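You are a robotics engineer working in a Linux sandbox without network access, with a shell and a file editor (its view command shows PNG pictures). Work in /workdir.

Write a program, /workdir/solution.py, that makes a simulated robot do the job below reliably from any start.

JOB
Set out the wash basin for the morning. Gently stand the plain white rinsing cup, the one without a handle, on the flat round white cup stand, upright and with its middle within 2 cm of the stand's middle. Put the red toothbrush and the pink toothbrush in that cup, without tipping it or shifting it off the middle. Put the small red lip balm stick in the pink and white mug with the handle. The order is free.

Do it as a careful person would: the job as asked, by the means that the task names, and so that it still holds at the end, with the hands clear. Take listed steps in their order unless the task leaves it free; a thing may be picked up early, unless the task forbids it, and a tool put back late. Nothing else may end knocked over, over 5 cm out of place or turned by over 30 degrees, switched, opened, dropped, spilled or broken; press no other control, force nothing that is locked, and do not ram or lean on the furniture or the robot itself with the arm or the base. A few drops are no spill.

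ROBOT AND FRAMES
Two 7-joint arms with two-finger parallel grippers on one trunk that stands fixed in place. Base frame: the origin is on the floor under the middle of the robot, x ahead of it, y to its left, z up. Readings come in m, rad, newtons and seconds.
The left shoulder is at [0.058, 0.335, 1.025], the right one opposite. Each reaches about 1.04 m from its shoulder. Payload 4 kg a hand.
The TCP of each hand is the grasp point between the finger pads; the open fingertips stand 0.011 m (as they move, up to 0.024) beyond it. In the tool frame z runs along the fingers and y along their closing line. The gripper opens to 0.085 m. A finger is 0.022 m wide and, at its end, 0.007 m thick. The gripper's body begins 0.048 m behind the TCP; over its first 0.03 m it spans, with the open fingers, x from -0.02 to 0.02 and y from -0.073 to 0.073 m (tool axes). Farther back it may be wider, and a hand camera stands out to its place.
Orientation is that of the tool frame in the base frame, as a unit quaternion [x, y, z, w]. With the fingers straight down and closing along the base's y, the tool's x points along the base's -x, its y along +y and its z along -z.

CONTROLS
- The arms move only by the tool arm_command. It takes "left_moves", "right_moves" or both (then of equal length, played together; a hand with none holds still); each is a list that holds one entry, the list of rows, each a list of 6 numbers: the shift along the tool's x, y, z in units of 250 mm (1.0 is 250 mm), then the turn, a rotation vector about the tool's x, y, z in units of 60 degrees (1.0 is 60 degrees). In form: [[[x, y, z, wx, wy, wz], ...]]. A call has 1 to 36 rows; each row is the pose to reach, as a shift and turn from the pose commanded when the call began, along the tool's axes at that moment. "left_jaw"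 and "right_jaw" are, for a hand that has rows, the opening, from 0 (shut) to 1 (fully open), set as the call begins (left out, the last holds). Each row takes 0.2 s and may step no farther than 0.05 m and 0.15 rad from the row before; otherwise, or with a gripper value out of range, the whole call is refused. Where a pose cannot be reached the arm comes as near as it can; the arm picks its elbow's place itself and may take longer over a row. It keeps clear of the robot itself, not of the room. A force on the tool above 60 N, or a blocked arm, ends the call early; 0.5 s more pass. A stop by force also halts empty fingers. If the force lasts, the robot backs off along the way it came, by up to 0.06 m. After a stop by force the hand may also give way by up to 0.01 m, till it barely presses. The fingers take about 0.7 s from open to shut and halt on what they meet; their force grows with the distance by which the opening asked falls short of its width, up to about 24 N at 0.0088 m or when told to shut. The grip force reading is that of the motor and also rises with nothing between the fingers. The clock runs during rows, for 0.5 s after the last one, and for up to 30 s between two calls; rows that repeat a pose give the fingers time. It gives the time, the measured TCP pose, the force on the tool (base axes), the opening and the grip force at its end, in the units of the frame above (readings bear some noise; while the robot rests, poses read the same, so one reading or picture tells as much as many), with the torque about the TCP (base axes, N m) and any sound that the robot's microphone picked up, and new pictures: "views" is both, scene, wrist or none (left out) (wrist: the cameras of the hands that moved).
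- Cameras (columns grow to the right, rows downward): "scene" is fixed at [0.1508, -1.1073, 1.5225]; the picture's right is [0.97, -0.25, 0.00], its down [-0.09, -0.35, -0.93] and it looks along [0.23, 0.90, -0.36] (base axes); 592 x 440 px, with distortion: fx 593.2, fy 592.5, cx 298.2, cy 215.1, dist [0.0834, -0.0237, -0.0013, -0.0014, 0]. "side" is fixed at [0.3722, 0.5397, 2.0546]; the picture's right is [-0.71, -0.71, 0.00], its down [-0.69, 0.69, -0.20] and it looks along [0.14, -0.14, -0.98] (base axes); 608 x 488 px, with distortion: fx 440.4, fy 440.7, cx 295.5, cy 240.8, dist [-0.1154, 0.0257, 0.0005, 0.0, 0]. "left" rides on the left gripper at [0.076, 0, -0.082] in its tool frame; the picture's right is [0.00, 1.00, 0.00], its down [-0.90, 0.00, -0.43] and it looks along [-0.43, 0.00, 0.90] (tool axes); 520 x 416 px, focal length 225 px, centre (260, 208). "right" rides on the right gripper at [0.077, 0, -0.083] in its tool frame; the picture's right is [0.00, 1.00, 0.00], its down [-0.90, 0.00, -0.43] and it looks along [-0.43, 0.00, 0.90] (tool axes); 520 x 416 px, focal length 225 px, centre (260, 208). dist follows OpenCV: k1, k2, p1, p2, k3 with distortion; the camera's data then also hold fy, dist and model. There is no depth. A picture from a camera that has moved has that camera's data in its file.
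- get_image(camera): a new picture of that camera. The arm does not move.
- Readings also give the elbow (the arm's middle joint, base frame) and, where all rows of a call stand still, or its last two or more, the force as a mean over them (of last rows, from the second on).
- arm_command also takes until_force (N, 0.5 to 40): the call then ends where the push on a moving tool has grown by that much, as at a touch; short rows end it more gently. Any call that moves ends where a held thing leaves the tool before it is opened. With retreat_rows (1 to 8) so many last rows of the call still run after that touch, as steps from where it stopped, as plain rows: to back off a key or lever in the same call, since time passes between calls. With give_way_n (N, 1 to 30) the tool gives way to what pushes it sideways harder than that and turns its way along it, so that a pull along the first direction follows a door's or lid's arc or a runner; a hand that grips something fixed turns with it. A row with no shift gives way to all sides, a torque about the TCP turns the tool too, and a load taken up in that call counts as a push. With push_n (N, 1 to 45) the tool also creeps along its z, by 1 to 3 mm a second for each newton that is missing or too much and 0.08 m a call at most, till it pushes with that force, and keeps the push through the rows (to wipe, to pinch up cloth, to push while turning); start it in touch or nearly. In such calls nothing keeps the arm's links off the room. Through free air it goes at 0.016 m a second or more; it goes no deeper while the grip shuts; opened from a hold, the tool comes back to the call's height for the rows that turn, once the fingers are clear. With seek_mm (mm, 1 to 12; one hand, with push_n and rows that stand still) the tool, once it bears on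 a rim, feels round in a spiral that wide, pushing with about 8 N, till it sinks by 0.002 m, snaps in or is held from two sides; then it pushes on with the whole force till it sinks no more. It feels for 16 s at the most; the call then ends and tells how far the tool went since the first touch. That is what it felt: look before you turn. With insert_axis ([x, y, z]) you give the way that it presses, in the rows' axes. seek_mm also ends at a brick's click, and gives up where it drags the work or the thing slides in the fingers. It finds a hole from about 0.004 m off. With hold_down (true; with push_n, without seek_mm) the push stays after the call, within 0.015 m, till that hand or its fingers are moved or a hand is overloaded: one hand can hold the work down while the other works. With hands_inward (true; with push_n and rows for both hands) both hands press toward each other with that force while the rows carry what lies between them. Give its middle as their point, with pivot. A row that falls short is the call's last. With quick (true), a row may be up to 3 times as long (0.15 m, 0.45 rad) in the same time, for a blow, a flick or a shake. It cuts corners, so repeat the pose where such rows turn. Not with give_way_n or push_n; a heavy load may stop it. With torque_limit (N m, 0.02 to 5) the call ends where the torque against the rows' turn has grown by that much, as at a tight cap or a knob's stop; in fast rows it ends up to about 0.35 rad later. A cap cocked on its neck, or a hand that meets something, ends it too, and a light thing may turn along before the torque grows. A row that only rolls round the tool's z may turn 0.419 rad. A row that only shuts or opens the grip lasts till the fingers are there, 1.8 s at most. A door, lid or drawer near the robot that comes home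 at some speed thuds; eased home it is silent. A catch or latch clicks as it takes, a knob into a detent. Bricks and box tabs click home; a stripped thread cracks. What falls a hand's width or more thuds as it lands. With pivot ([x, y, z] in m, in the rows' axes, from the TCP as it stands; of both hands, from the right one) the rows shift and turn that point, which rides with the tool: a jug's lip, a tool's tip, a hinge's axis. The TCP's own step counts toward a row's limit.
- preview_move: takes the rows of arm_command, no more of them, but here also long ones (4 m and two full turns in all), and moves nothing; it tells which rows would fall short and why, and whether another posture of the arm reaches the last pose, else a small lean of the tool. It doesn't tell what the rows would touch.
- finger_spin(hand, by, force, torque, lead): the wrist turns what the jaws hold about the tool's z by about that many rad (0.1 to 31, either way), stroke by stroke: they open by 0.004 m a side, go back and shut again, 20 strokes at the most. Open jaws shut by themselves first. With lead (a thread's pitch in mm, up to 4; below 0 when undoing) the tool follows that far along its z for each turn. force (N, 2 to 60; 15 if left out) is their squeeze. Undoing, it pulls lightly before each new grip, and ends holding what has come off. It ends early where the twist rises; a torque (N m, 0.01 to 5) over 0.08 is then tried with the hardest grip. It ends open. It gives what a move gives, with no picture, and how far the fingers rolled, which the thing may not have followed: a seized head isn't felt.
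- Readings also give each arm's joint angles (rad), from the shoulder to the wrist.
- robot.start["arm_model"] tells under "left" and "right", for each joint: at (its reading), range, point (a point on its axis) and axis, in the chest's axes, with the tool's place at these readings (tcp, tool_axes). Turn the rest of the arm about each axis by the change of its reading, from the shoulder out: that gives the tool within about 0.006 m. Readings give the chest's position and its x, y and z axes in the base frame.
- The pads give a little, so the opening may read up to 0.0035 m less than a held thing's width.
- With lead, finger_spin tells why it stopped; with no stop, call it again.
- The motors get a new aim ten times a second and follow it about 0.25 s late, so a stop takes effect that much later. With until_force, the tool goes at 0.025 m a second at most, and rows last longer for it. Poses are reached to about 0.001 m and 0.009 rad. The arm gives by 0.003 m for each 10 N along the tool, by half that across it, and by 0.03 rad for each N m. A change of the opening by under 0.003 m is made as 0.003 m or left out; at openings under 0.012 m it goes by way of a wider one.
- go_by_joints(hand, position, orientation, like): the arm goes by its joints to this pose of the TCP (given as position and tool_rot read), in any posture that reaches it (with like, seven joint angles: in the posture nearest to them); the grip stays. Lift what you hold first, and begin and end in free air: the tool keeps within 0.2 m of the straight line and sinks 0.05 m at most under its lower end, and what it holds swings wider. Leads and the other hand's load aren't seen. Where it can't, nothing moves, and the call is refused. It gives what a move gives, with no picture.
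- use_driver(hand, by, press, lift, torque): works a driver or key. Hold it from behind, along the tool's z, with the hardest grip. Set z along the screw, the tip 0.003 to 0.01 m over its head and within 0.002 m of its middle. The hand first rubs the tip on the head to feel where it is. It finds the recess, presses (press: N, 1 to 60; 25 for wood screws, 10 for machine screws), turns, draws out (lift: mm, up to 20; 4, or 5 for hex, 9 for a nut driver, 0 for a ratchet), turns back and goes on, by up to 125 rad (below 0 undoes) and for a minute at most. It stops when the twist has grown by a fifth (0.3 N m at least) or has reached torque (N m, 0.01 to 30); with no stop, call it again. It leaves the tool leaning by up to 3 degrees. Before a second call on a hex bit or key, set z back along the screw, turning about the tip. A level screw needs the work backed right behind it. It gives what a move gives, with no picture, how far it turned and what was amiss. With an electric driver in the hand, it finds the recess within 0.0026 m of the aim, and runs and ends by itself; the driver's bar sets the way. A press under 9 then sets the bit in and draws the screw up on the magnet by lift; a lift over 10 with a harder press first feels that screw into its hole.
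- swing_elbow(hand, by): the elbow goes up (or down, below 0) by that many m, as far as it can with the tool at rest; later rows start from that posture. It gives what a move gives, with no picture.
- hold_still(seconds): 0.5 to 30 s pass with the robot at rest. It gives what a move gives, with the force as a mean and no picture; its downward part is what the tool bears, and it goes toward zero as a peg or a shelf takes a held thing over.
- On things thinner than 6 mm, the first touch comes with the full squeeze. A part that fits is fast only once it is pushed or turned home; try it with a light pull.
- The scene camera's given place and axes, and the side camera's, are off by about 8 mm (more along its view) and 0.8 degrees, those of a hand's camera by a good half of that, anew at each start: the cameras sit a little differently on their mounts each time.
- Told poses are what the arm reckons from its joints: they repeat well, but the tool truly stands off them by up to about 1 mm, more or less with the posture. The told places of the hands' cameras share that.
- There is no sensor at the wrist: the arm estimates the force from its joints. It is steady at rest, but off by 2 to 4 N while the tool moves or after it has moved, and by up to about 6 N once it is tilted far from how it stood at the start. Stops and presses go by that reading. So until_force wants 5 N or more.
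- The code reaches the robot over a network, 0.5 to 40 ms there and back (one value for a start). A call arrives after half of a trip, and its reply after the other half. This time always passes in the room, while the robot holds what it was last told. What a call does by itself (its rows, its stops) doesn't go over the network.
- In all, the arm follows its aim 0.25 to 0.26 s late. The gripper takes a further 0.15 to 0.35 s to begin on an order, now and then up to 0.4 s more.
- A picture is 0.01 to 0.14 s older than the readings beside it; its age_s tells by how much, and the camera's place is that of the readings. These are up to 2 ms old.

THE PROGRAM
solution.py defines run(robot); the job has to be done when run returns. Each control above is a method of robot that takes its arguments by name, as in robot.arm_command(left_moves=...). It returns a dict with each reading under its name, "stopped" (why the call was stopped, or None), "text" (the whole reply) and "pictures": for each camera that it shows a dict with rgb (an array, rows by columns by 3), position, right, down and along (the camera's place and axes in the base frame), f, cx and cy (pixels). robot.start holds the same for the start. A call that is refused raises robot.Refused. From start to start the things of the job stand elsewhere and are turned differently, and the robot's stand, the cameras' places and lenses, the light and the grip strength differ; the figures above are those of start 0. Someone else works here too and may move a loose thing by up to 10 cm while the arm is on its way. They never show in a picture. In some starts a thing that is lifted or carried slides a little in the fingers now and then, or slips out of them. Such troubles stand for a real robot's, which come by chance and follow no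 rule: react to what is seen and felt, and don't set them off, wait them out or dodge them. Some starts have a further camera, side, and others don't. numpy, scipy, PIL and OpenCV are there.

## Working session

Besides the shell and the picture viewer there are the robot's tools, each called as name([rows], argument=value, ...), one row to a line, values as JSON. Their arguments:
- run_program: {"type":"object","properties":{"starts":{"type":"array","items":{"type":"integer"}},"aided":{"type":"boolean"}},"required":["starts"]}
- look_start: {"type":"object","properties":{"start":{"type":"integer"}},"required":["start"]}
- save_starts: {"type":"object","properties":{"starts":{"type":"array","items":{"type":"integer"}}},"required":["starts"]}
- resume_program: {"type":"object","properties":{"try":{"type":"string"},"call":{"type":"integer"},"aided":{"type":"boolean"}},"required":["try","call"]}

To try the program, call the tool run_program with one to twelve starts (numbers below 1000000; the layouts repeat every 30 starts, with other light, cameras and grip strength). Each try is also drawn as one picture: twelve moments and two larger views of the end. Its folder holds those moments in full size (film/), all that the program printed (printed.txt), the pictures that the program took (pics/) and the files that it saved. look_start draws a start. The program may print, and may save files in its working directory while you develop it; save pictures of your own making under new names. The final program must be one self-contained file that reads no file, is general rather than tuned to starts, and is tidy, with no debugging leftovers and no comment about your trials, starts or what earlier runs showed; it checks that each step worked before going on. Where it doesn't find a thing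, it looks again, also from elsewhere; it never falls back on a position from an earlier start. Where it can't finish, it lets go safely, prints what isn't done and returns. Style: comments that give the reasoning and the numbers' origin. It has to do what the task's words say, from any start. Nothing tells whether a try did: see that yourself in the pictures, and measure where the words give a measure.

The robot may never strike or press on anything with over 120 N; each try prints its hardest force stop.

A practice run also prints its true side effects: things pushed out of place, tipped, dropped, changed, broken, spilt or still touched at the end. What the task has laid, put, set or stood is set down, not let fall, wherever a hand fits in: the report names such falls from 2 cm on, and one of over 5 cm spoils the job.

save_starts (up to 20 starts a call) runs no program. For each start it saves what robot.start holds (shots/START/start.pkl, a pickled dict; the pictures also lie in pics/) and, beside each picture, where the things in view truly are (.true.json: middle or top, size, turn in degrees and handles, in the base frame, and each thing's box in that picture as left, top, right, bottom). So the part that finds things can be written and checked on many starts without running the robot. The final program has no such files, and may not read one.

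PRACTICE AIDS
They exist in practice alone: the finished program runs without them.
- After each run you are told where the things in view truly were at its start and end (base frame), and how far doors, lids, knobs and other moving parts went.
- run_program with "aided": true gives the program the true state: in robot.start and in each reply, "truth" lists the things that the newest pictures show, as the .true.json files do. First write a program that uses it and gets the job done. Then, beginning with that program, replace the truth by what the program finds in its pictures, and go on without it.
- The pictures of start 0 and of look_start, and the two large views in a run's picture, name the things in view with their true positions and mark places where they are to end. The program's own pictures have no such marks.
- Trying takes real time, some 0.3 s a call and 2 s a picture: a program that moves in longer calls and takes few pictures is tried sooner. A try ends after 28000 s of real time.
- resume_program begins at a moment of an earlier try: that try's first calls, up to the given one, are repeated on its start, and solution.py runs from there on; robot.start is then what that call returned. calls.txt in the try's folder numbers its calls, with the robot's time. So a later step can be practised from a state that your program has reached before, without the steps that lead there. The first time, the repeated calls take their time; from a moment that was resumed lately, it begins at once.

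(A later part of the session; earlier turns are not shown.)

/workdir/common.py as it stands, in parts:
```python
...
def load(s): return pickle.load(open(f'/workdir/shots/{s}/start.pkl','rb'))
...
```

run_program(starts=[2,3,4,10], aided=true)

```text
start 2: the program crashed; ended at 7 s after 2 calls; force stops 0; side effects: none; picture: runs/007_start2/film.png
truly, at the start (base frame, m): rinsing cup middle [0.99, 0.135, 0.833], turned -45.0 degrees; cup stand middle [0.838, 0.138, 0.796], turned 35.0 degrees; toothbrush middle [0.973, 0.23, 0.885], turned 55.0 degrees; toothbrush middle [0.966, 0.323, 0.875], turned -45.0 degrees; lip balm stick middle [0.456, 0.795, 0.824], turned 79.0 degrees; gargling mug middle [0.359, 0.599, 0.82], turned -143.0 degrees
truly, at the end (base frame, m): rinsing cup middle [0.99, 0.135, 0.833], turned -45.0 degrees; cup stand middle [0.838, 0.138, 0.796], turned 35.0 degrees; toothbrush middle [0.973, 0.23, 0.885], turned 55.0 degrees; toothbrush middle [0.966, 0.323, 0.875], turned -45.0 degrees; lip balm stick middle [0.456, 0.795, 0.824], turned 79.0 degrees; gargling mug middle [0.359, 0.599, 0.82], turned -143.0 degrees; toothbrush middle [0.989, 0.303, 0.875], turned 15.0 degrees; hand towel middle [0.879, 0.002, 1.028], its own corners [[0.896, 0.062, 0.791], [0.828, -0.043, 0.771], [0.834, -0.049, 0.836], [0.933, 0.038, 0.842]], 5% lying open; white toothbrush stand middle [0.97, 0.232, 0.812], turned -35.0 degrees; clear toothbrush stand middle [0.978, 0.316, 0.82], turned -45.0 degrees; toothpaste tube middle [1.02, 0.217, 0.867], turned -55.0 degrees; basin tap middle [1.03, 0.429, 0.917], turned to -0.0 degrees (shut 0.0, open 28.0); pop-up plug middle [0.737, 0.496, 0.652], slid to 0.012 (shut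 0.0, open 0.012); drain knob middle [0.839, 0.628, 0.878], slid to -0.0 (shut 0.0, open 0.024); toothbrush middle [1.089, 0.244, 0.885], turned -5.0 degrees; tall toothbrush stand middle [1.089, 0.248, 0.825], turned -45.0 degrees
truly, parts that move: basin tap turns from 0 (shut) to 28 (open) degrees: -0 at the start, -0 to -0 on the way, -0 at the end; pop-up plug slides from 0 (shut) to 12 (open) mm: 12 at the start, 12 to 12 on the way, 12 at the end; drain knob slides from 0 (shut) to 24 (open) mm: -0 at the start, -0 to -0 on the way, -0 at the end
  travel 1 [-0.1   -0.126  0.98 ] miss [ 0.0001 -0.0005 -0.0002] [ 2.882 -0.764  2.438  1.117  0.518  1.244 -0.278]  swivel 28
real s 16 cpu s 3
Traceback (most recent call last):
  File "solution.py", line 811, in run
    try: _run(rec)
         ~~~~^^^^^
  File "solution.py", line 757, in run
    Job(robot).run()
    ~~~~~~~~~~~~~~^^
  File "solution.py", line 734, in run
    self.survey(hand, right, (-30, -75, -55), 35, (CUP, STAND, RED, PINK))
    ~~~~~~~~~~~^^^^^^^^^^^^^^^^^^^^^^^^^^^^^^^^^^^^^^^^^^^^^^^^^^^^^^^^^^^
  File "solution.py", line 611, in survey
    self.travel(hand, self.view_pose(hand, target, heading, pitch, 0.24), opening=FULL_OPENING)
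    ~~~~~~~~~~~^^^^^^^^^^^^^^^^^^^^^^^^^^^^^^^^^^^^^^^^^^^^^^^^^^^^^^^^^^^^^^^^^^^^^^^^^^^^^^^^
  File "solution.py", line 577, in travel
    raise Setback('no clear way')
<run_path>.Setback: no clear way

start 3: the program ran to its end; ended at 175 s after 123 calls; force stops 0; side effects: none; picture: runs/007_start3/film.png
truly, at the start (base frame, m): rinsing cup middle [0.908, 0.124, 0.833], turned -132.0 degrees; cup stand middle [0.765, 0.137, 0.796], turned 53.0 degrees; toothbrush middle [0.902, 0.23, 0.885], turned 55.0 degrees; toothbrush middle [0.896, 0.323, 0.875], turned -45.0 degrees; lip balm stick middle [0.452, 0.779, 0.824], turned -105.0 degrees; gargling mug middle [0.324, 0.632, 0.82], turned -33.0 degrees; rolled hand towel middle [0.616, -0.728, 0.875], turned -41.0 degrees; mirror heater switch middle [0.583, 0.764, 1.179], turned to -10.0 degrees (shut -10.0, open 10.0); mirror light switch middle [0.583, 0.764, 1.214], turned to -10.0 degrees (shut -10.0, open 10.0); hot towel cabinet door middle [0.801, -0.687, 0.993], turned to 0.0 degrees (shut 0.0, open 100.0); rolled hand towel middle [0.661, -0.767, 0.875], turned -41.0 degrees; bamboo tray middle [0.661, -0.767, 0.859], turned -41.0 degrees; hot towel cabinet middle [0.877, -0.608, 0.965], turned -45.0 degrees; baby oil bottle middle [0.545, 0.868, 1.19], turned -46.0 degrees; rolled hand towel middle [0.706, -0.807, 0.875], turned -41.0 degrees; soap bar middle [0.543, 0.755, 0.802], turned -25.0 degrees
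truly, at the end (base frame, m): rinsing cup middle [0.769, 0.144, 0.845], turned -152.0 degrees; cup stand middle [0.765, 0.137, 0.796], turned 53.0 degrees; toothbrush middle [0.793, 0.131, 0.882], turned 64.0 degrees; toothbrush middle [0.786, 0.159, 0.884], turned -51.0 degrees; lip balm stick middle [0.314, 0.638, 0.828], turned -65.0 degrees; gargling mug middle [0.324, 0.632, 0.82], turned -33.0 degrees; mirror heater switch middle [0.583, 0.764, 1.179], turned to -10.0 degrees (shut -10.0, open 10.0); soap bar middle [0.543, 0.755, 0.802], turned -25.0 degrees; rolled hand towel middle [0.616, -0.728, 0.875], turned -41.0 degrees; mirror light switch middle [0.583, 0.764, 1.214], turned to -10.0 degrees (shut -10.0, open 10.0); baby oil bottle middle [0.545, 0.868, 1.19], turned -46.0 degrees; hot towel cabinet door middle [0.801, -0.687, 0.993], turned to 0.0 degrees (shut 0.0, open 100.0); skin milk bottle middle [0.507, 0.913, 1.188], turned -48.0 degrees; washer lint filter middle [0.122, 0.91, 0.999], turned -45.0 degrees; rolled hand towel middle [0.661, -0.767, 0.875], turned -41.0 degrees; bamboo tray middle [0.661, -0.767, 0.859], turned -41.0 degrees
truly, parts that move: mirror heater switch turns from -10 (shut) to 10 (open) degrees: -10 at the start, -10 to -10 on the way, -10 at the end; mirror light switch turns from -10 (shut) to 10 (open) degrees: -10 at the start, -10 to -10 on the way, -10 at the end; hot towel cabinet door turns from 0 (shut) to 100 (open) degrees: 0 at the start, 0 to 0 on the way, 0 at the end; basin tap turns from 0 (shut) to 28 (open) degrees: -0 at the start, -0 to -0 on the way, -0 at the end; drain knob slides from 0 (shut) to 24 (open) mm: -0 at the start, -0 to -0 on the way, -0 at the end; pop-up plug slides from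 0 (shut) to 12 (open) mm: 12 at the start, 12 to 12 on the way, 12 at the end; washer power button slides from 0 (shut) to 3 (open) mm: -0 at the start, -0 to -0 on the way, -0 at the end
  1.946  1.367 -1.888]  swivel 54
  travel 1 [-0.068 -0.19   0.998] miss [ 0.0002  0.0004 -0.0002] [-0.764  0.956 -1.445  1.979  2.051  0.778 -1.417]  swivel 60
    tilted {'name': 'toothbrush', 'centre': [0.793, 0.131, 0.882], 'size': [0.01, 0.017, 0.175], 'yaw': 64.0, 'tilt': 31, 'foot_top_z': [0.802, 0.961]}
    tilted {'name': 'toothbrush', 'centre': [0.786, 0.159, 0.884], 'size': [0.01, 0.017, 0.155], 'yaw': -51.0, 'tilt': 11, 'foot_top_z': [0.806, 0.961]}
  travel 1 [-0.1   0.13  0.98] miss [-0.0006 -0.0003 -0.0015] [-1.292  0.784 -1.707  1.923  0.932  1.307 -0.941]  swivel 59
  travel 1 [-0.066  0.394  1.017] miss [-0.0002  0.0006  0.    ] [ 0.571  0.227  2.15   2.251 -0.956  0.871  1.536]  swivel -19
  travel 1 [-0.027  0.273  1.017] miss [ 0.0001 -0.0005 -0.0007] [ 0.51   1.325  2.288  2.    -1.075  1.463  0.15 ]  swivel -110
  travel 1 [-0.063  0.334  1.017] miss [ 0.0002 -0.0003  0.0003] [ 0.689  0.73   2.22   2.3   -1.073  0.962  0.958]  swivel -62
  grasp lip balm: worth 0.0140 gap 0.0195 heading 5 pitch 55 opening 0.05
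  travel 1 [0.095 0.346 0.926] miss [-0.0004 -0.0002 -0.0003] [ 0.058  0.796  1.445  2.075 -1.548  0.869  1.304]  swivel -51
  gripped 0.0166 20.5 [ 0.1 -0.2  2. ] None
    in hand: middle off [-0. -0.  0.] tilt 0 0 w 0.0166 clock 152.6
  lift None 0.0166
    in hand: middle off [-0.0005 -0.0002  0.0002] tilt 0 0 w 0.0166 clock 153.9
  place lip balm: worth 0.0010 gap 0.0017 heading 45 lean -138
  travel 3 [-0.049  0.347  0.928] miss [ 0.0001 -0.0001  0.    ] [ 0.559  0.976  1.824  2.304 -1.122  0.744  0.269]  swivel -70
    in hand: middle off [ 0.0003 -0.0001 -0.    ] tilt 0 0 w 0.0166 clock 159.0
  down None
    in hand: middle off [-0.0004  0.0001 -0.0002] tilt 0 0 w 0.0166 clock 161.6
  touch stopped in row 11 (left hand): the force on the tool changed by as much as was asked; the commanded pose now lies on the row's line, as far along as the tool got [ 0.0004  0.0002 -0.0011] [ 1.4 -1.1  1.7]
    in hand: middle off [ 0.0003 -0.0006 -0.0003] tilt 0 0 w 0.0166 clock 165.8
  now Thing(kind=Kind(name='lip balm', length=0.068, foot_radius=0.0085, top_radius=0.0085, floor=0.0), foot=array([-0.04677922,  0.34877835,  0.794     ]), axis=array([0., 0., 1.]))
  travel 1 [-0.05   0.37   1.028] miss [ 0.0001 -0.0004  0.0002] [ 0.801  0.264  2.143  2.164 -0.712  0.766  0.962]  swivel -22
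  travel 1 [-0.034  0.31   1.028] miss [ 0.      0.     -0.0002] [ 0.691  0.735  2.007  2.072 -0.789  0.953  0.258]  swivel -62
real s 416 cpu s 10

start 4: the program ran to its end; ended at 178 s after 121 calls; force stops 0; side effects: none; picture: runs/007_start4/film.png
truly, at the start (base frame, m): rinsing cup middle [0.918, 0.126, 0.833], turned 71.0 degrees; cup stand middle [0.779, 0.102, 0.796], turned -45.0 degrees; toothbrush middle [0.902, 0.23, 0.885], turned 55.0 degrees; toothbrush middle [0.896, 0.323, 0.875], turned -45.0 degrees; lip balm stick middle [0.508, 0.828, 0.824], turned -157.0 degrees; gargling mug middle [0.345, 0.819, 0.82], turned -137.0 degrees; mirror heater switch middle [0.583, 0.764, 1.179], turned to -10.0 degrees (shut -10.0, open 10.0); mirror light switch middle [0.583, 0.764, 1.214], turned to -10.0 degrees (shut -10.0, open 10.0); rolled hand towel middle [0.616, -0.728, 0.875], turned -41.0 degrees; hot towel cabinet door middle [0.801, -0.687, 0.993], turned to 0.0 degrees (shut 0.0, open 100.0); rolled hand towel middle [0.661, -0.767, 0.875], turned -41.0 degrees; baby oil bottle middle [0.545, 0.868, 1.19], turned -46.0 degrees; bamboo tray middle [0.661, -0.767, 0.859], turned -41.0 degrees; hot towel cabinet middle [0.877, -0.608, 0.965], turned -45.0 degrees; baby oil flip cap middle [0.544, 0.868, 1.256], turned to -0.0 degrees (shut 0.0, open 150.0); skin milk bottle middle [0.507, 0.913, 1.188], turned -48.0 degrees
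truly, at the end (base frame, m): rinsing cup middle [0.785, 0.095, 0.845], turned 71.0 degrees; cup stand middle [0.779, 0.102, 0.796], turned -45.0 degrees; toothbrush middle [0.814, 0.097, 0.892], turned 27.0 degrees; toothbrush middle [0.757, 0.089, 0.883], turned -53.0 degrees; lip balm stick middle [0.354, 0.827, 0.828], turned -148.0 degrees; gargling mug middle [0.345, 0.819, 0.82], turned -137.0 degrees; mirror heater switch middle [0.583, 0.764, 1.179], turned to -10.0 degrees (shut -10.0, open 10.0); soap bar middle [0.543, 0.755, 0.802], turned -25.0 degrees; mirror light switch middle [0.583, 0.764, 1.214], turned to -10.0 degrees (shut -10.0, open 10.0); baby oil bottle middle [0.545, 0.868, 1.19], turned -46.0 degrees; rolled hand towel middle [0.616, -0.728, 0.875], turned -41.0 degrees; skin milk bottle middle [0.507, 0.913, 1.188], turned -48.0 degrees; washer lint filter middle [0.122, 0.91, 0.999], turned -45.0 degrees; hot towel cabinet door middle [0.801, -0.687, 0.993], turned to 0.0 degrees (shut 0.0, open 100.0); baby oil flip cap middle [0.544, 0.868, 1.256], turned to -0.0 degrees (shut 0.0, open 150.0); rolled hand towel middle [0.661, -0.767, 0.875], turned -41.0 degrees
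truly, parts that move: mirror heater switch turns from -10 (shut) to 10 (open) degrees: -10 at the start, -10 to -10 on the way, -10 at the end; mirror light switch turns from -10 (shut) to 10 (open) degrees: -10 at the start, -10 to -10 on the way, -10 at the end; hot towel cabinet door turns from 0 (shut) to 100 (open) degrees: 0 at the start, 0 to 0 on the way, 0 at the end; baby oil flip cap turns from 0 (shut) to 150 (open) degrees: -0 at the start, -0 to -0 on the way, -0 at the end; basin tap turns from 0 (shut) to 28 (open) degrees: -0 at the start, -0 to -0 on the way, -0 at the end; pop-up plug slides from 0 (shut) to 12 (open) mm: 12 at the start, 12 to 12 on the way, 12 at the end; drain knob slides from 0 (shut) to 24 (open) mm: -0 at the start, -0 to -0 on the way, -0 at the end; washer power button slides from 0 (shut) to 3 (open) mm: -0 at the start, -0 to -0 on the way, -0 at the end
84  1.822  2.051  1.559 -1.805]  swivel 67
  travel 1 [-0.068 -0.19   0.998] miss [-0.0001  0.0001  0.0004] [-0.759  1.162 -1.655  1.984  2.072  1.028 -1.271]  swivel 77
    tilted {'name': 'toothbrush', 'centre': [0.814, 0.097, 0.892], 'size': [0.01, 0.017, 0.175], 'yaw': 27.0, 'tilt': 14, 'foot_top_z': [0.805, 0.979]}
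    tilted {'name': 'toothbrush', 'centre': [0.757, 0.089, 0.883], 'size': [0.01, 0.017, 0.155], 'yaw': -53.0, 'tilt': 11, 'foot_top_z': [0.805, 0.961]}
  travel 1 [-0.1   0.13  0.98] miss [-0.0003 -0.0003  0.    ] [-1.222  0.97  -1.871  1.913  1.061  1.531 -1.084]  swivel 75
  travel 1 [-0.066  0.394  1.017] miss [-0.0004  0.0008  0.0005] [ 0.62   0.211  2.178  2.246 -0.932  0.848  1.508]  swivel -18
  travel 1 [-0.027  0.273  1.017] miss [-0.0003 -0.0005  0.0003] [ 0.525  1.306  2.278  2.007 -1.07   1.438  0.141]  swivel -108
  travel 1 [-0.063  0.334  1.017] miss [ 0.0002 -0.     -0.0004] [ 0.703  0.712  2.21   2.295 -1.052  0.937  0.934]  swivel -61
  grasp lip balm: worth 0.0140 gap 0.0148 heading 5 pitch 55 opening 0.05
  travel 3 [0.169 0.341 0.926] miss [-0.0003 -0.0003  0.0008] [-0.044  0.876  1.347  1.838 -1.497  0.869  1.11 ]  swivel -53
  gripped 0.0168 36.8 [ 0.3 -0.8  1.2] None
    in hand: middle off [-0.  0.  0.] tilt 0 0 w 0.0168 clock 155.4
  lift None 0.0168
    in hand: middle off [ 0.0003 -0.0003  0.    ] tilt 0 0 w 0.0168 clock 156.7
  place lip balm: worth 0.0014 gap 0.0014 heading 15 lean -167
  travel 3 [0.111 0.454 0.928] miss [ 0.0002  0.0008 -0.0001] [-0.194  0.833  1.401  1.958 -1.515  0.89   1.236]  swivel -52
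    in hand: middle off [ 0.0001 -0.0005 -0.0009] tilt 0 0 w 0.0168 clock 160.8
  down None
    in hand: middle off [ 0.0001 -0.0003 -0.0013] tilt 0 0 w 0.0168 clock 163.3
  touch stopped in row 11 (left hand): the force on the tool changed by as much as was asked; the commanded pose now lies on the row's line, as far along as the tool got [0.0002 0.0005 0.0002] [ 1.1 -0.3  0.8]
    in hand: middle off [ 0.0001 -0.0004 -0.001 ] tilt 0 0 w 0.0168 clock 167.7
  now Thing(kind=Kind(name='lip balm', length=0.068, foot_radius=0.0085, top_radius=0.0085, floor=0.0), foot=array([0.11514823, 0.45413726, 0.794     ]), axis=array([0., 0., 1.]))
  travel 1 [-0.05   0.37   1.028] miss [-0.0005  0.0006  0.0005] [ 0.463  0.517  2.087  2.166 -0.986  1.061  1.25 ]  swivel -44
  travel 1 [-0.034  0.31   1.028] miss [ 0.0002 -0.0003  0.0001] [ 0.531  0.983  2.169  2.07  -1.016  1.253  0.501]  swivel -84
real s 417 cpu s 14

start 10: the program ran to its end; ended at 192 s after 144 calls; force stops 0; side effects: none; picture: runs/007_start10/film.png
truly, at the start (base frame, m): rinsing cup middle [0.695, -0.605, 0.833], turned -90.0 degrees; cup stand middle [0.603, -0.505, 0.796], turned 179.0 degrees; toothbrush middle [0.75, -0.526, 0.885], turned 10.0 degrees; toothbrush middle [0.811, -0.455, 0.875], turned -90.0 degrees; lip balm stick middle [0.853, 0.2, 0.824], turned 140.0 degrees; gargling mug middle [0.749, 0.263, 0.82], turned 7.0 degrees; hand towel middle [0.523, -0.621, 1.028], its own corners [[0.577, -0.591, 0.791], [0.455, -0.616, 0.771], [0.455, -0.625, 0.836], [0.586, -0.633, 0.842]], 5% lying open; toothbrush middle [0.813, -0.485, 0.875], turned -30.0 degrees; white toothbrush stand middle [0.75, -0.522, 0.812], turned -80.0 degrees; toothpaste tube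 middle [0.775, -0.568, 0.867], turned -100.0 degrees; mirror heater switch middle [0.903, 0.078, 1.179], turned to -10.0 degrees (shut -10.0, open 10.0); mirror light switch middle [0.903, 0.078, 1.214], turned to -10.0 degrees (shut -10.0, open 10.0)
truly, at the end (base frame, m): rinsing cup middle [0.592, -0.506, 0.845], turned -55.0 degrees; cup stand middle [0.603, -0.505, 0.796], turned 179.0 degrees; toothbrush middle [0.616, -0.516, 0.884], turned -4.0 degrees; toothbrush middle [0.601, -0.486, 0.884], turned -69.0 degrees; lip balm stick middle [0.736, 0.261, 0.828], turned 147.0 degrees; gargling mug middle [0.749, 0.263, 0.82], turned 7.0 degrees; hand towel middle [0.523, -0.621, 1.028], its own corners [[0.577, -0.591, 0.791], [0.455, -0.616, 0.771], [0.455, -0.625, 0.836], [0.586, -0.633, 0.842]], 5% lying open; mirror heater switch middle [0.903, 0.078, 1.179], turned to -10.0 degrees (shut -10.0, open 10.0); soap bar middle [0.868, 0.1, 0.802], turned -70.0 degrees; mirror light switch middle [0.903, 0.078, 1.214], turned to -10.0 degrees (shut -10.0, open 10.0); washer lint filter middle [0.68, 0.507, 0.999], turned -90.0 degrees; tissue box middle [0.501, 0.532, 1.038], turned -76.0 degrees; flat tray middle [0.502, 0.537, 1.043], turned -76.0 degrees; washer power button middle [0.324, 0.442, 0.98], slid to -0.0 (shut 0.0, open 0.003); drain knob middle [0.937, -0.15, 0.878], slid to -0.0 (shut 0.0, open 0.024)
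truly, parts that move: mirror heater switch turns from -10 (shut) to 10 (open) degrees: -10 at the start, -10 to -10 on the way, -10 at the end; mirror light switch turns from -10 (shut) to 10 (open) degrees: -10 at the start, -10 to -10 on the way, -10 at the end; basin tap turns from 0 (shut) to 28 (open) degrees: -0 at the start, -0 to -0 on the way, -0 at the end; pop-up plug slides from 0 (shut) to 12 (open) mm: 12 at the start, 12 to 12 on the way, 12 at the end; drain knob slides from 0 (shut) to 24 (open) mm: -0 at the start, -0 to -0 on the way, -0 at the end; washer power button slides from 0 (shut) to 3 (open) mm: -0 at the start, -0 to -0 on the way, -0 at the end; washer start button slides from 0 (shut) to 3 (open) mm: -0 at the start, -0 to -0 on the way, -0 at the end; washer course button slides from 0 (shut) to 3 (open) mm: -0 at the start, -0 to -0 on the way, -0 at the end
 [ 0.918  0.634  0.756  1.768 -2.388 -0.796  1.251]  swivel 25
    tilted {'name': 'toothbrush', 'centre': [0.616, -0.516, 0.884], 'size': [0.01, 0.017, 0.175], 'yaw': -4.0, 'tilt': 31, 'foot_top_z': [0.806, 0.961]}
    tilted {'name': 'toothbrush', 'centre': [0.601, -0.486, 0.884], 'size': [0.01, 0.017, 0.155], 'yaw': -69.0, 'tilt': 11, 'foot_top_z': [0.806, 0.962]}
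  travel 1 [-0.3  -0.25  1.05] miss [ 0.0003 -0.0004 -0.0001] [ 1.274 -0.831  0.761  2.234 -2.246 -1.183  2.374]  swivel -73
  travel 1 [-0.1   0.13  0.98] miss [-0.0006  0.      0.0003] [ 0.853  0.712  0.471  1.098 -0.342  1.225  0.216]  swivel -18
  travel 1 [-0.066  0.394  1.017] miss [ 0.0001  0.0004 -0.0015] [ 1.152  0.59   1.464  1.888 -1.148  0.829  0.962]  swivel -43
  travel 1 [-0.027  0.273  1.017] miss [0.0003 0.0002 0.0001] [ 1.194  1.185  1.761  1.141 -0.876  1.429 -0.717]  swivel -89
  travel 1 [-0.063  0.334  1.017] miss [-0.0006 -0.0005 -0.0001] [ 1.351  0.745  1.463  1.714 -0.733  0.784 -0.031]  swivel -52
  grasp lip balm: worth 0.0140 gap 0.0193 heading -10 pitch 55 opening 0.05
  travel 1 [0.128 0.38  0.926] miss [0.0011 0.0008 0.0008] [ 0.56   0.871  0.812  1.314 -1.042  0.693  0.707]  swivel -35
  gripped 0.0168 44.4 [ 0.7 -0.3 -0.7] None
    in hand: middle off [0. 0. 0.] tilt 0 0 w 0.0168 clock 170.6
  lift None 0.0168
    in hand: middle off [-0.0005 -0.0004  0.0003] tilt 0 0 w 0.0168 clock 171.9
  place lip balm: worth 0.0017 gap 0.0017 heading -5 lean 175
  travel 3 [0.062 0.432 0.928] miss [-0.0009  0.0004  0.0004] [ 0.59   0.723  0.806  1.613 -1.082  0.555  0.824]  swivel -30
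    in hand: middle off [0.0001 0.0001 0.0006] tilt 0 0 w 0.0168 clock 176.0
  down None
    in hand: middle off [ 0.0005 -0.0007 -0.0018] tilt 0 0 w 0.0168 clock 178.5
  touch stopped in row 11 (left hand): the force on the tool changed by as much as was asked; the commanded pose now lies on the row's line, as far along as the tool got [ 0.0003 -0.0001  0.001 ] [-0.5 -0.1 -0.6]
    in hand: middle off [ 0.0003 -0.0004 -0.0017] tilt 0 0 w 0.0168 clock 182.8
  now Thing(kind=Kind(name='lip balm', length=0.068, foot_radius=0.0085, top_radius=0.0085, floor=0.0), foot=array([0.0665, 0.4315, 0.794 ]), axis=array([0., 0., 1.]))
  travel 1 [-0.05   0.37   1.028] miss [-0.0004  0.0005 -0.0001] [ 1.1    0.536  1.216  1.682 -0.668  0.787  0.297]  swivel -35
  travel 1 [-0.034  0.31   1.028] miss [ 0.0001 -0.0005  0.0005] [ 1.201  0.873  1.435  1.358 -0.646  1.122 -0.449]  swivel -60
real s 430 cpu s 11
```

```bash
cd /workdir && for s in 3 4 10; do echo == $s; grep -v "travel\|tilted\|now" runs/007_start$s/printed.txt | sed 's/stopped in row.*got//; s/in hand: middle off//' | cut -c1-130 | head -32; done; python3 -c "
import common
for s in range(32): d=common.load(s); print(s,d['left_joint angles'],d['right_joint angles'])"
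```

```text
== 3
  grasp rinsing cup: worth 0.0076 gap 0.0078 heading -70 pitch 45 opening 0.085
  ** MOVED rinsing cup [0.908, 0.124, 0.833] -> {'name': 'rinsing cup', 'centre': [0.872, 0.174, 0.833], 'size': [0.074, 0.07, 0.0
  grasp rinsing cup: worth 0.0137 gap 0.0164 heading -40 pitch 45 opening 0.085
  gripped 0.0717 18.8 [ 0.3 -0.7  2.1] None
     [ 0. -0.  0.] tilt 0 0 w 0.0717 clock 33.8
  lift None 0.0717
     [ 0.0002  0.0001 -0.    ] tilt 0 0 w 0.0717 clock 35.5
  place rinsing cup: worth 0.0140 gap 0.0420 heading -60 lean 128
     [-0.0003  0.0004 -0.0004] tilt 0 0 w 0.0717 clock 37.8
  down None
     [-0.     -0.     -0.0003] tilt 0 0 w 0.0717 clock 39.0
     [ 0.0006  0.0008 -0.    ] tilt 1 0 w 0.0717 clock 43.3
  grasp red toothbrush: worth 0.0140 gap 0.0186 heading -50 pitch 28 opening 0.04
  gripped 0.0131 19.8 [-0.5 -1.3  2.2] None
     [-0.0014 -0.0014  0.    ] tilt 0 0 w 0.0131 clock 60.3
  lift None 0.0131
     [-0.0016 -0.0016  0.0004] tilt 0 0 w 0.0131 clock 63.1
  place red toothbrush: worth 0.0140 gap 0.0383 heading -60 lean -60
     [-0.0011 -0.0017  0.0005] tilt 0 0 w 0.0131 clock 67.8
  down None
     [-0.0013 -0.001   0.0002] tilt 0 0 w 0.0131 clock 70.9
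  touch None [ 0.0002  0.0005 -0.0023] [-0.8 -1.2  3. ]
     [-0.0013 -0.0014  0.0009] tilt 10 10 w 0.0131 clock 75.6
  grasp pink toothbrush: worth 0.0059 gap 0.0061 heading -55 pitch 28 opening 0.04
  gripped 0.0141 20.0 [-1.5 -1.1  1.3] None
     [-0.0021 -0.0007  0.001 ] tilt 1 0 w 0.0141 clock 94.3
  lift None 0.0141
     [-0.0022 -0.0012  0.0012] tilt 1 0 w 0.0141 clock 97.1
  place pink toothbrush: worth -0.0024 gap -0.0014 heading -60 lean -0
     [-0.0019 -0.0006  0.0012] tilt 1 0 w 0.0141 clock 101.5
  down None
     [-0.0023 -0.0001  0.0006] tilt 1 0 w 0.0141 clock 104.6
== 4
  grasp rinsing cup: worth 0.0089 gap 0.0090 heading -65 pitch 45 opening 0.085
  gripped 0.0719 36.8 [ 0.6 -0.5 -1.5] None
     [-0.  0.  0.] tilt 0 0 w 0.0719 clock 29.5
  lift None 0.0719
     [ 0.0002 -0.0007 -0.0002] tilt 0 0 w 0.0719 clock 31.2
  place rinsing cup: worth 0.0140 gap 0.0246 heading -65 lean 115
     [ 0.0001 -0.0006 -0.0004] tilt 0 0 w 0.0719 clock 35.9
  down None
     [ 0.0003  0.0001 -0.0004] tilt 0 0 w 0.0719 clock 37.0
  touch None [ 0.0001 -0.0001  0.0004] [ 0.1 -0.4  4.2]
     [ 0.0002 -0.0003  0.0001] tilt 0 0 w 0.0719 clock 41.2
  grasp red toothbrush: worth 0.0140 gap 0.0186 heading -50 pitch 28 opening 0.04
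  gripped 0.0133 37.1 [ 1.4 -0.3 -1.1] None
     [-0.0014 -0.0014  0.001 ] tilt 0 0 w 0.0133 clock 59.9
  lift None 0.0133
     [-0.0009 -0.0015  0.0008] tilt 0 0 w 0.0133 clock 62.6
  place red toothbrush: worth 0.0135 gap 0.0149 heading -80 lean -40
     [-0.0016  0.      0.0009] tilt 0 0 w 0.0133 clock 66.4
  down None
     [-0.0018 -0.0008 -0.    ] tilt 0 0 w 0.0133 clock 69.5
  touch None [ 0.0005  0.     -0.0023] [ 0.7 -0.1  1.8]
     [-0.0016 -0.0012  0.0009] tilt 10 10 w 0.0133 clock 74.2
  grasp pink toothbrush: worth 0.0059 gap 0.0061 heading -55 pitch 28 opening 0.04
  gripped 0.0139 36.9 [ 1.7 -0.5 -0.5] None
     [-0.0028 -0.0014  0.001 ] tilt 1 0 w 0.0139 clock 93.3
  lift None 0.0139
     [-0.003  -0.0012  0.0009] tilt 1 0 w 0.0139 clock 96.1
  place pink toothbrush: worth 0.0054 gap 0.0093 heading -60 lean 140
     [-0.0034 -0.0006  0.0014] tilt 1 0 w 0.0139 clock 100.9
  down None
     [-0.0032 -0.0006  0.0013] tilt 1 0 w 0.0139 clock 104.0
  touch None [ 0.0005 -0.0006 -0.0024] [0.2 0.6 2. ]
== 10
  grasp rinsing cup: worth 0.0066 gap 0.0071 heading -55 pitch 45 opening 0.085
  gripped 0.07 44.3 [-0.9 -0.8 -1.6] None
     [-0.001 -0.001  0.   ] tilt 0 0 w 0.07 clock 32.3
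  lift None 0.07
     [-0.0004 -0.0005 -0.0006] tilt 0 0 w 0.07 clock 34.0
  place rinsing cup: worth 0.0140 gap 0.0277 heading -20 lean -19
     [-0.0002 -0.001  -0.0003] tilt 1 0 w 0.07 clock 38.6
  down None
     [-0.0008 -0.0014 -0.0008] tilt 0 0 w 0.07 clock 39.7
     [ 0.     -0.0011 -0.0004] tilt 0 0 w 0.07 clock 44.0
  grasp red toothbrush: worth 0.0137 gap 0.0151 heading -30 pitch 28 opening 0.04
  gripped 0.014 44.6 [-1.3 -0.9 -1.4] None
     [-0.001 -0.003  0.001] tilt 0 0 w 0.014 clock 71.0
  lift None 0.014
     [-0.0013 -0.003   0.0004] tilt 0 0 w 0.014 clock 73.7
  place red toothbrush: worth 0.0140 gap 0.0381 heading -20 lean -20
     [-0.0007 -0.0027  0.0003] tilt 0 0 w 0.014 clock 78.3
  down None
     [-0.0008 -0.0031  0.0005] tilt 0 0 w 0.014 clock 81.4
  touch None [ 0.0002 -0.0004 -0.002 ] [-2.  -0.3  2.6]
     [-0.0011 -0.0034  0.0008] tilt 10 10 w 0.014 clock 86.1
  grasp pink toothbrush: worth 0.0073 gap 0.0106 heading -75 pitch 20 opening 0.024
  gripped 0.01 44.8 [-0.9 -2.9 -4.7] None
  ** MOVED pink toothbrush [0.811, -0.455, 0.875] -> {'name': 'toothbrush', 'centre': [0.808, -0.458, 0.876], 'size': [0.01, 0.017
     [-0.003 -0.003  0.001] tilt 1 0 w 0.01 clock 110.7
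  lift None 0.01
     [-0.0028 -0.0029  0.0001] tilt 1 0 w 0.01 clock 113.4
  place pink toothbrush: worth -0.0032 gap -0.0008 heading -70 lean 60
     [-0.0026 -0.0024  0.0001] tilt 1 0 w 0.01 clock 117.5
  down None
     [-0.0024 -0.0031  0.0002] tilt 2 0 w 0.01 clock 120.6
  touch None [-0.0001 -0.0005 -0.0022] [-2.  -1.9 -0.7]
0 [-0.372, -0.017, -0.086, 1.468, -0.003, 1.688, -2.852] [0.424, 0.091, 0.796, 1.574, -0.065, 1.504, -2.768]
1 [0.761, 0.354, 1.524, 1.567, -0.354, 1.557, -2.375] [0.218, 0.478, 0.874, 1.316, -0.361, 1.51, -2.52]
2 [1.923, -0.564, 1.278, 1.489, 0.553, 1.796, 2.585] [0.796, 0.333, 0.003, 1.255, -0.002, 1.552, 2.351]
3 [0.389, 0.209, 0.979, 1.487, -0.173, 1.536, -2.555] [0.216, 0.487, 0.915, 1.312, -0.38, 1.52, -2.485]
4 [0.033, 0.159, 0.581, 1.445, -0.087, 1.562, -2.599] [0.223, 0.476, 0.92, 1.225, -0.375, 1.609, -2.519]
5 [1.927, -0.534, 1.292, 1.424, 0.532, 1.836, 2.618] [0.869, 0.36, 0.082, 1.215, -0.028, 1.569, 2.349]
6 [-0.508, -0.014, 0.026, 1.515, 0.002, 1.639, -2.608] [0.866, 0.424, -0.002, 1.248, 0.0, 1.468, 2.276]
7 [0.12, 0.178, 0.728, 1.367, -0.119, 1.641, -2.548] [0.204, 0.48, 0.925, 1.243, -0.377, 1.593, -2.489]
8 [0.077, 0.199, 0.51, 1.344, -0.098, 1.625, -2.723] [0.229, 0.483, 0.934, 1.257, -0.384, 1.581, -2.499]
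9 [0.34, 0.061, 0.517, 1.339, -0.031, 1.747, -2.971] [0.845, 0.354, 0.047, 1.265, -0.014, 1.517, 2.346]
10 [0.621, 0.482, -0.031, 0.81, 0.014, 1.85, 2.496] [0.41, 0.272, 0.937, 1.37, -0.218, 1.606, -2.639]
11 [0.738, 0.581, 0.03, 0.724, -0.016, 1.836, 2.424] [-0.318, -0.007, -0.056, 1.473, 0.0, 1.677, -2.88]
12 [-0.005, 0.112, 0.49, 1.508, -0.052, 1.534, -2.646] [0.833, 0.347, 0.044, 1.134, -0.016, 1.66, 2.351]
13 [0.419, 0.639, -0.269, 0.852, 0.161, 1.669, 2.52] [0.473, 0.272, 1.11, 1.337, -0.244, 1.677, -2.546]
14 [-0.443, -0.065, -0.033, 1.45, -0.002, 1.758, -2.73] [0.74, 0.141, 1.201, 1.368, -0.131, 1.721, -2.705]
15 [-0.209, 0.354, 0.545, 1.398, -0.182, 1.438, -2.393] [0.824, 0.368, 0.0, 1.155, -0.002, 1.62, 2.321]
16 [-0.068, 0.009, 0.145, 1.506, -0.002, 1.627, -2.929] [0.431, 0.091, 0.843, 1.553, -0.068, 1.527, -2.728]
17 [0.155, 0.136, 0.744, 1.382, -0.093, 1.658, -2.566] [0.354, 0.091, 0.747, 1.599, -0.061, 1.475, -2.745]
18 [0.148, 0.141, 0.717, 1.412, -0.093, 1.621, -2.583] [0.216, 0.497, 0.949, 1.316, -0.398, 1.522, -2.45]
19 [-0.468, -0.045, -0.098, 1.424, -0.003, 1.763, -2.772] [0.866, 0.386, 0.054, 1.311, -0.023, 1.445, 2.328]
20 [0.7, 0.209, 0.019, 1.227, -0.003, 1.703, 2.461] [-0.965, 0.079, 0.052, 1.611, -0.003, 1.452, -2.124]
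21 [-0.115, 0.127, 0.134, 1.438, -0.019, 1.576, -2.896] [0.204, 0.463, 0.859, 1.227, -0.344, 1.597, -2.555]
22 [0.169, 0.182, 0.668, 1.497, -0.113, 1.503, -2.642] [0.834, 0.358, 0.038, 1.349, -0.014, 1.433, 2.344]
23 [0.291, 0.166, 0.894, 1.391, -0.129, 1.644, -2.555] [0.836, 0.358, 0.044, 1.353, -0.014, 1.431, 2.347]
24 [1.192, 0.225, 1.723, 1.433, -0.225, 1.738, -2.646] [0.469, 0.098, 0.953, 1.484, -0.079, 1.602, -2.663]
25 [0.719, 0.3, 1.403, 1.414, -0.298, 1.669, -2.494] [0.794, 0.342, 0.002, 1.379, 0.0, 1.422, 2.349]
26 [0.026, 0.035, 0.209, 1.398, -0.007, 1.71, -2.96] [0.84, 0.358, 0.042, 1.349, -0.014, 1.433, 2.346]
27 [1.241, 0.225, 1.819, 1.456, -0.222, 1.738, -2.597] [0.211, 0.478, 0.88, 1.316, -0.363, 1.51, -2.508]
28 [0.106, 0.028, 0.309, 1.372, -0.009, 1.744, -2.941] [0.864, 0.379, 0.056, 1.319, -0.021, 1.445, 2.334]
29 [-0.045, 0.154, 0.422, 1.41, -0.063, 1.592, -2.679] [0.86, 0.377, 0.047, 1.222, -0.017, 1.541, 2.325]
30 [-0.248, 0.061, 0.34, 1.529, -0.023, 1.555, -2.557] [0.897, 0.241, 1.532, 1.456, -0.243, 1.672, -2.532]
31 [0.133, 0.321, 0.894, 1.395, -0.25, 1.541, -2.398] [0.34, 0.087, 0.724, 1.587, -0.059, 1.491, -2.754]
```

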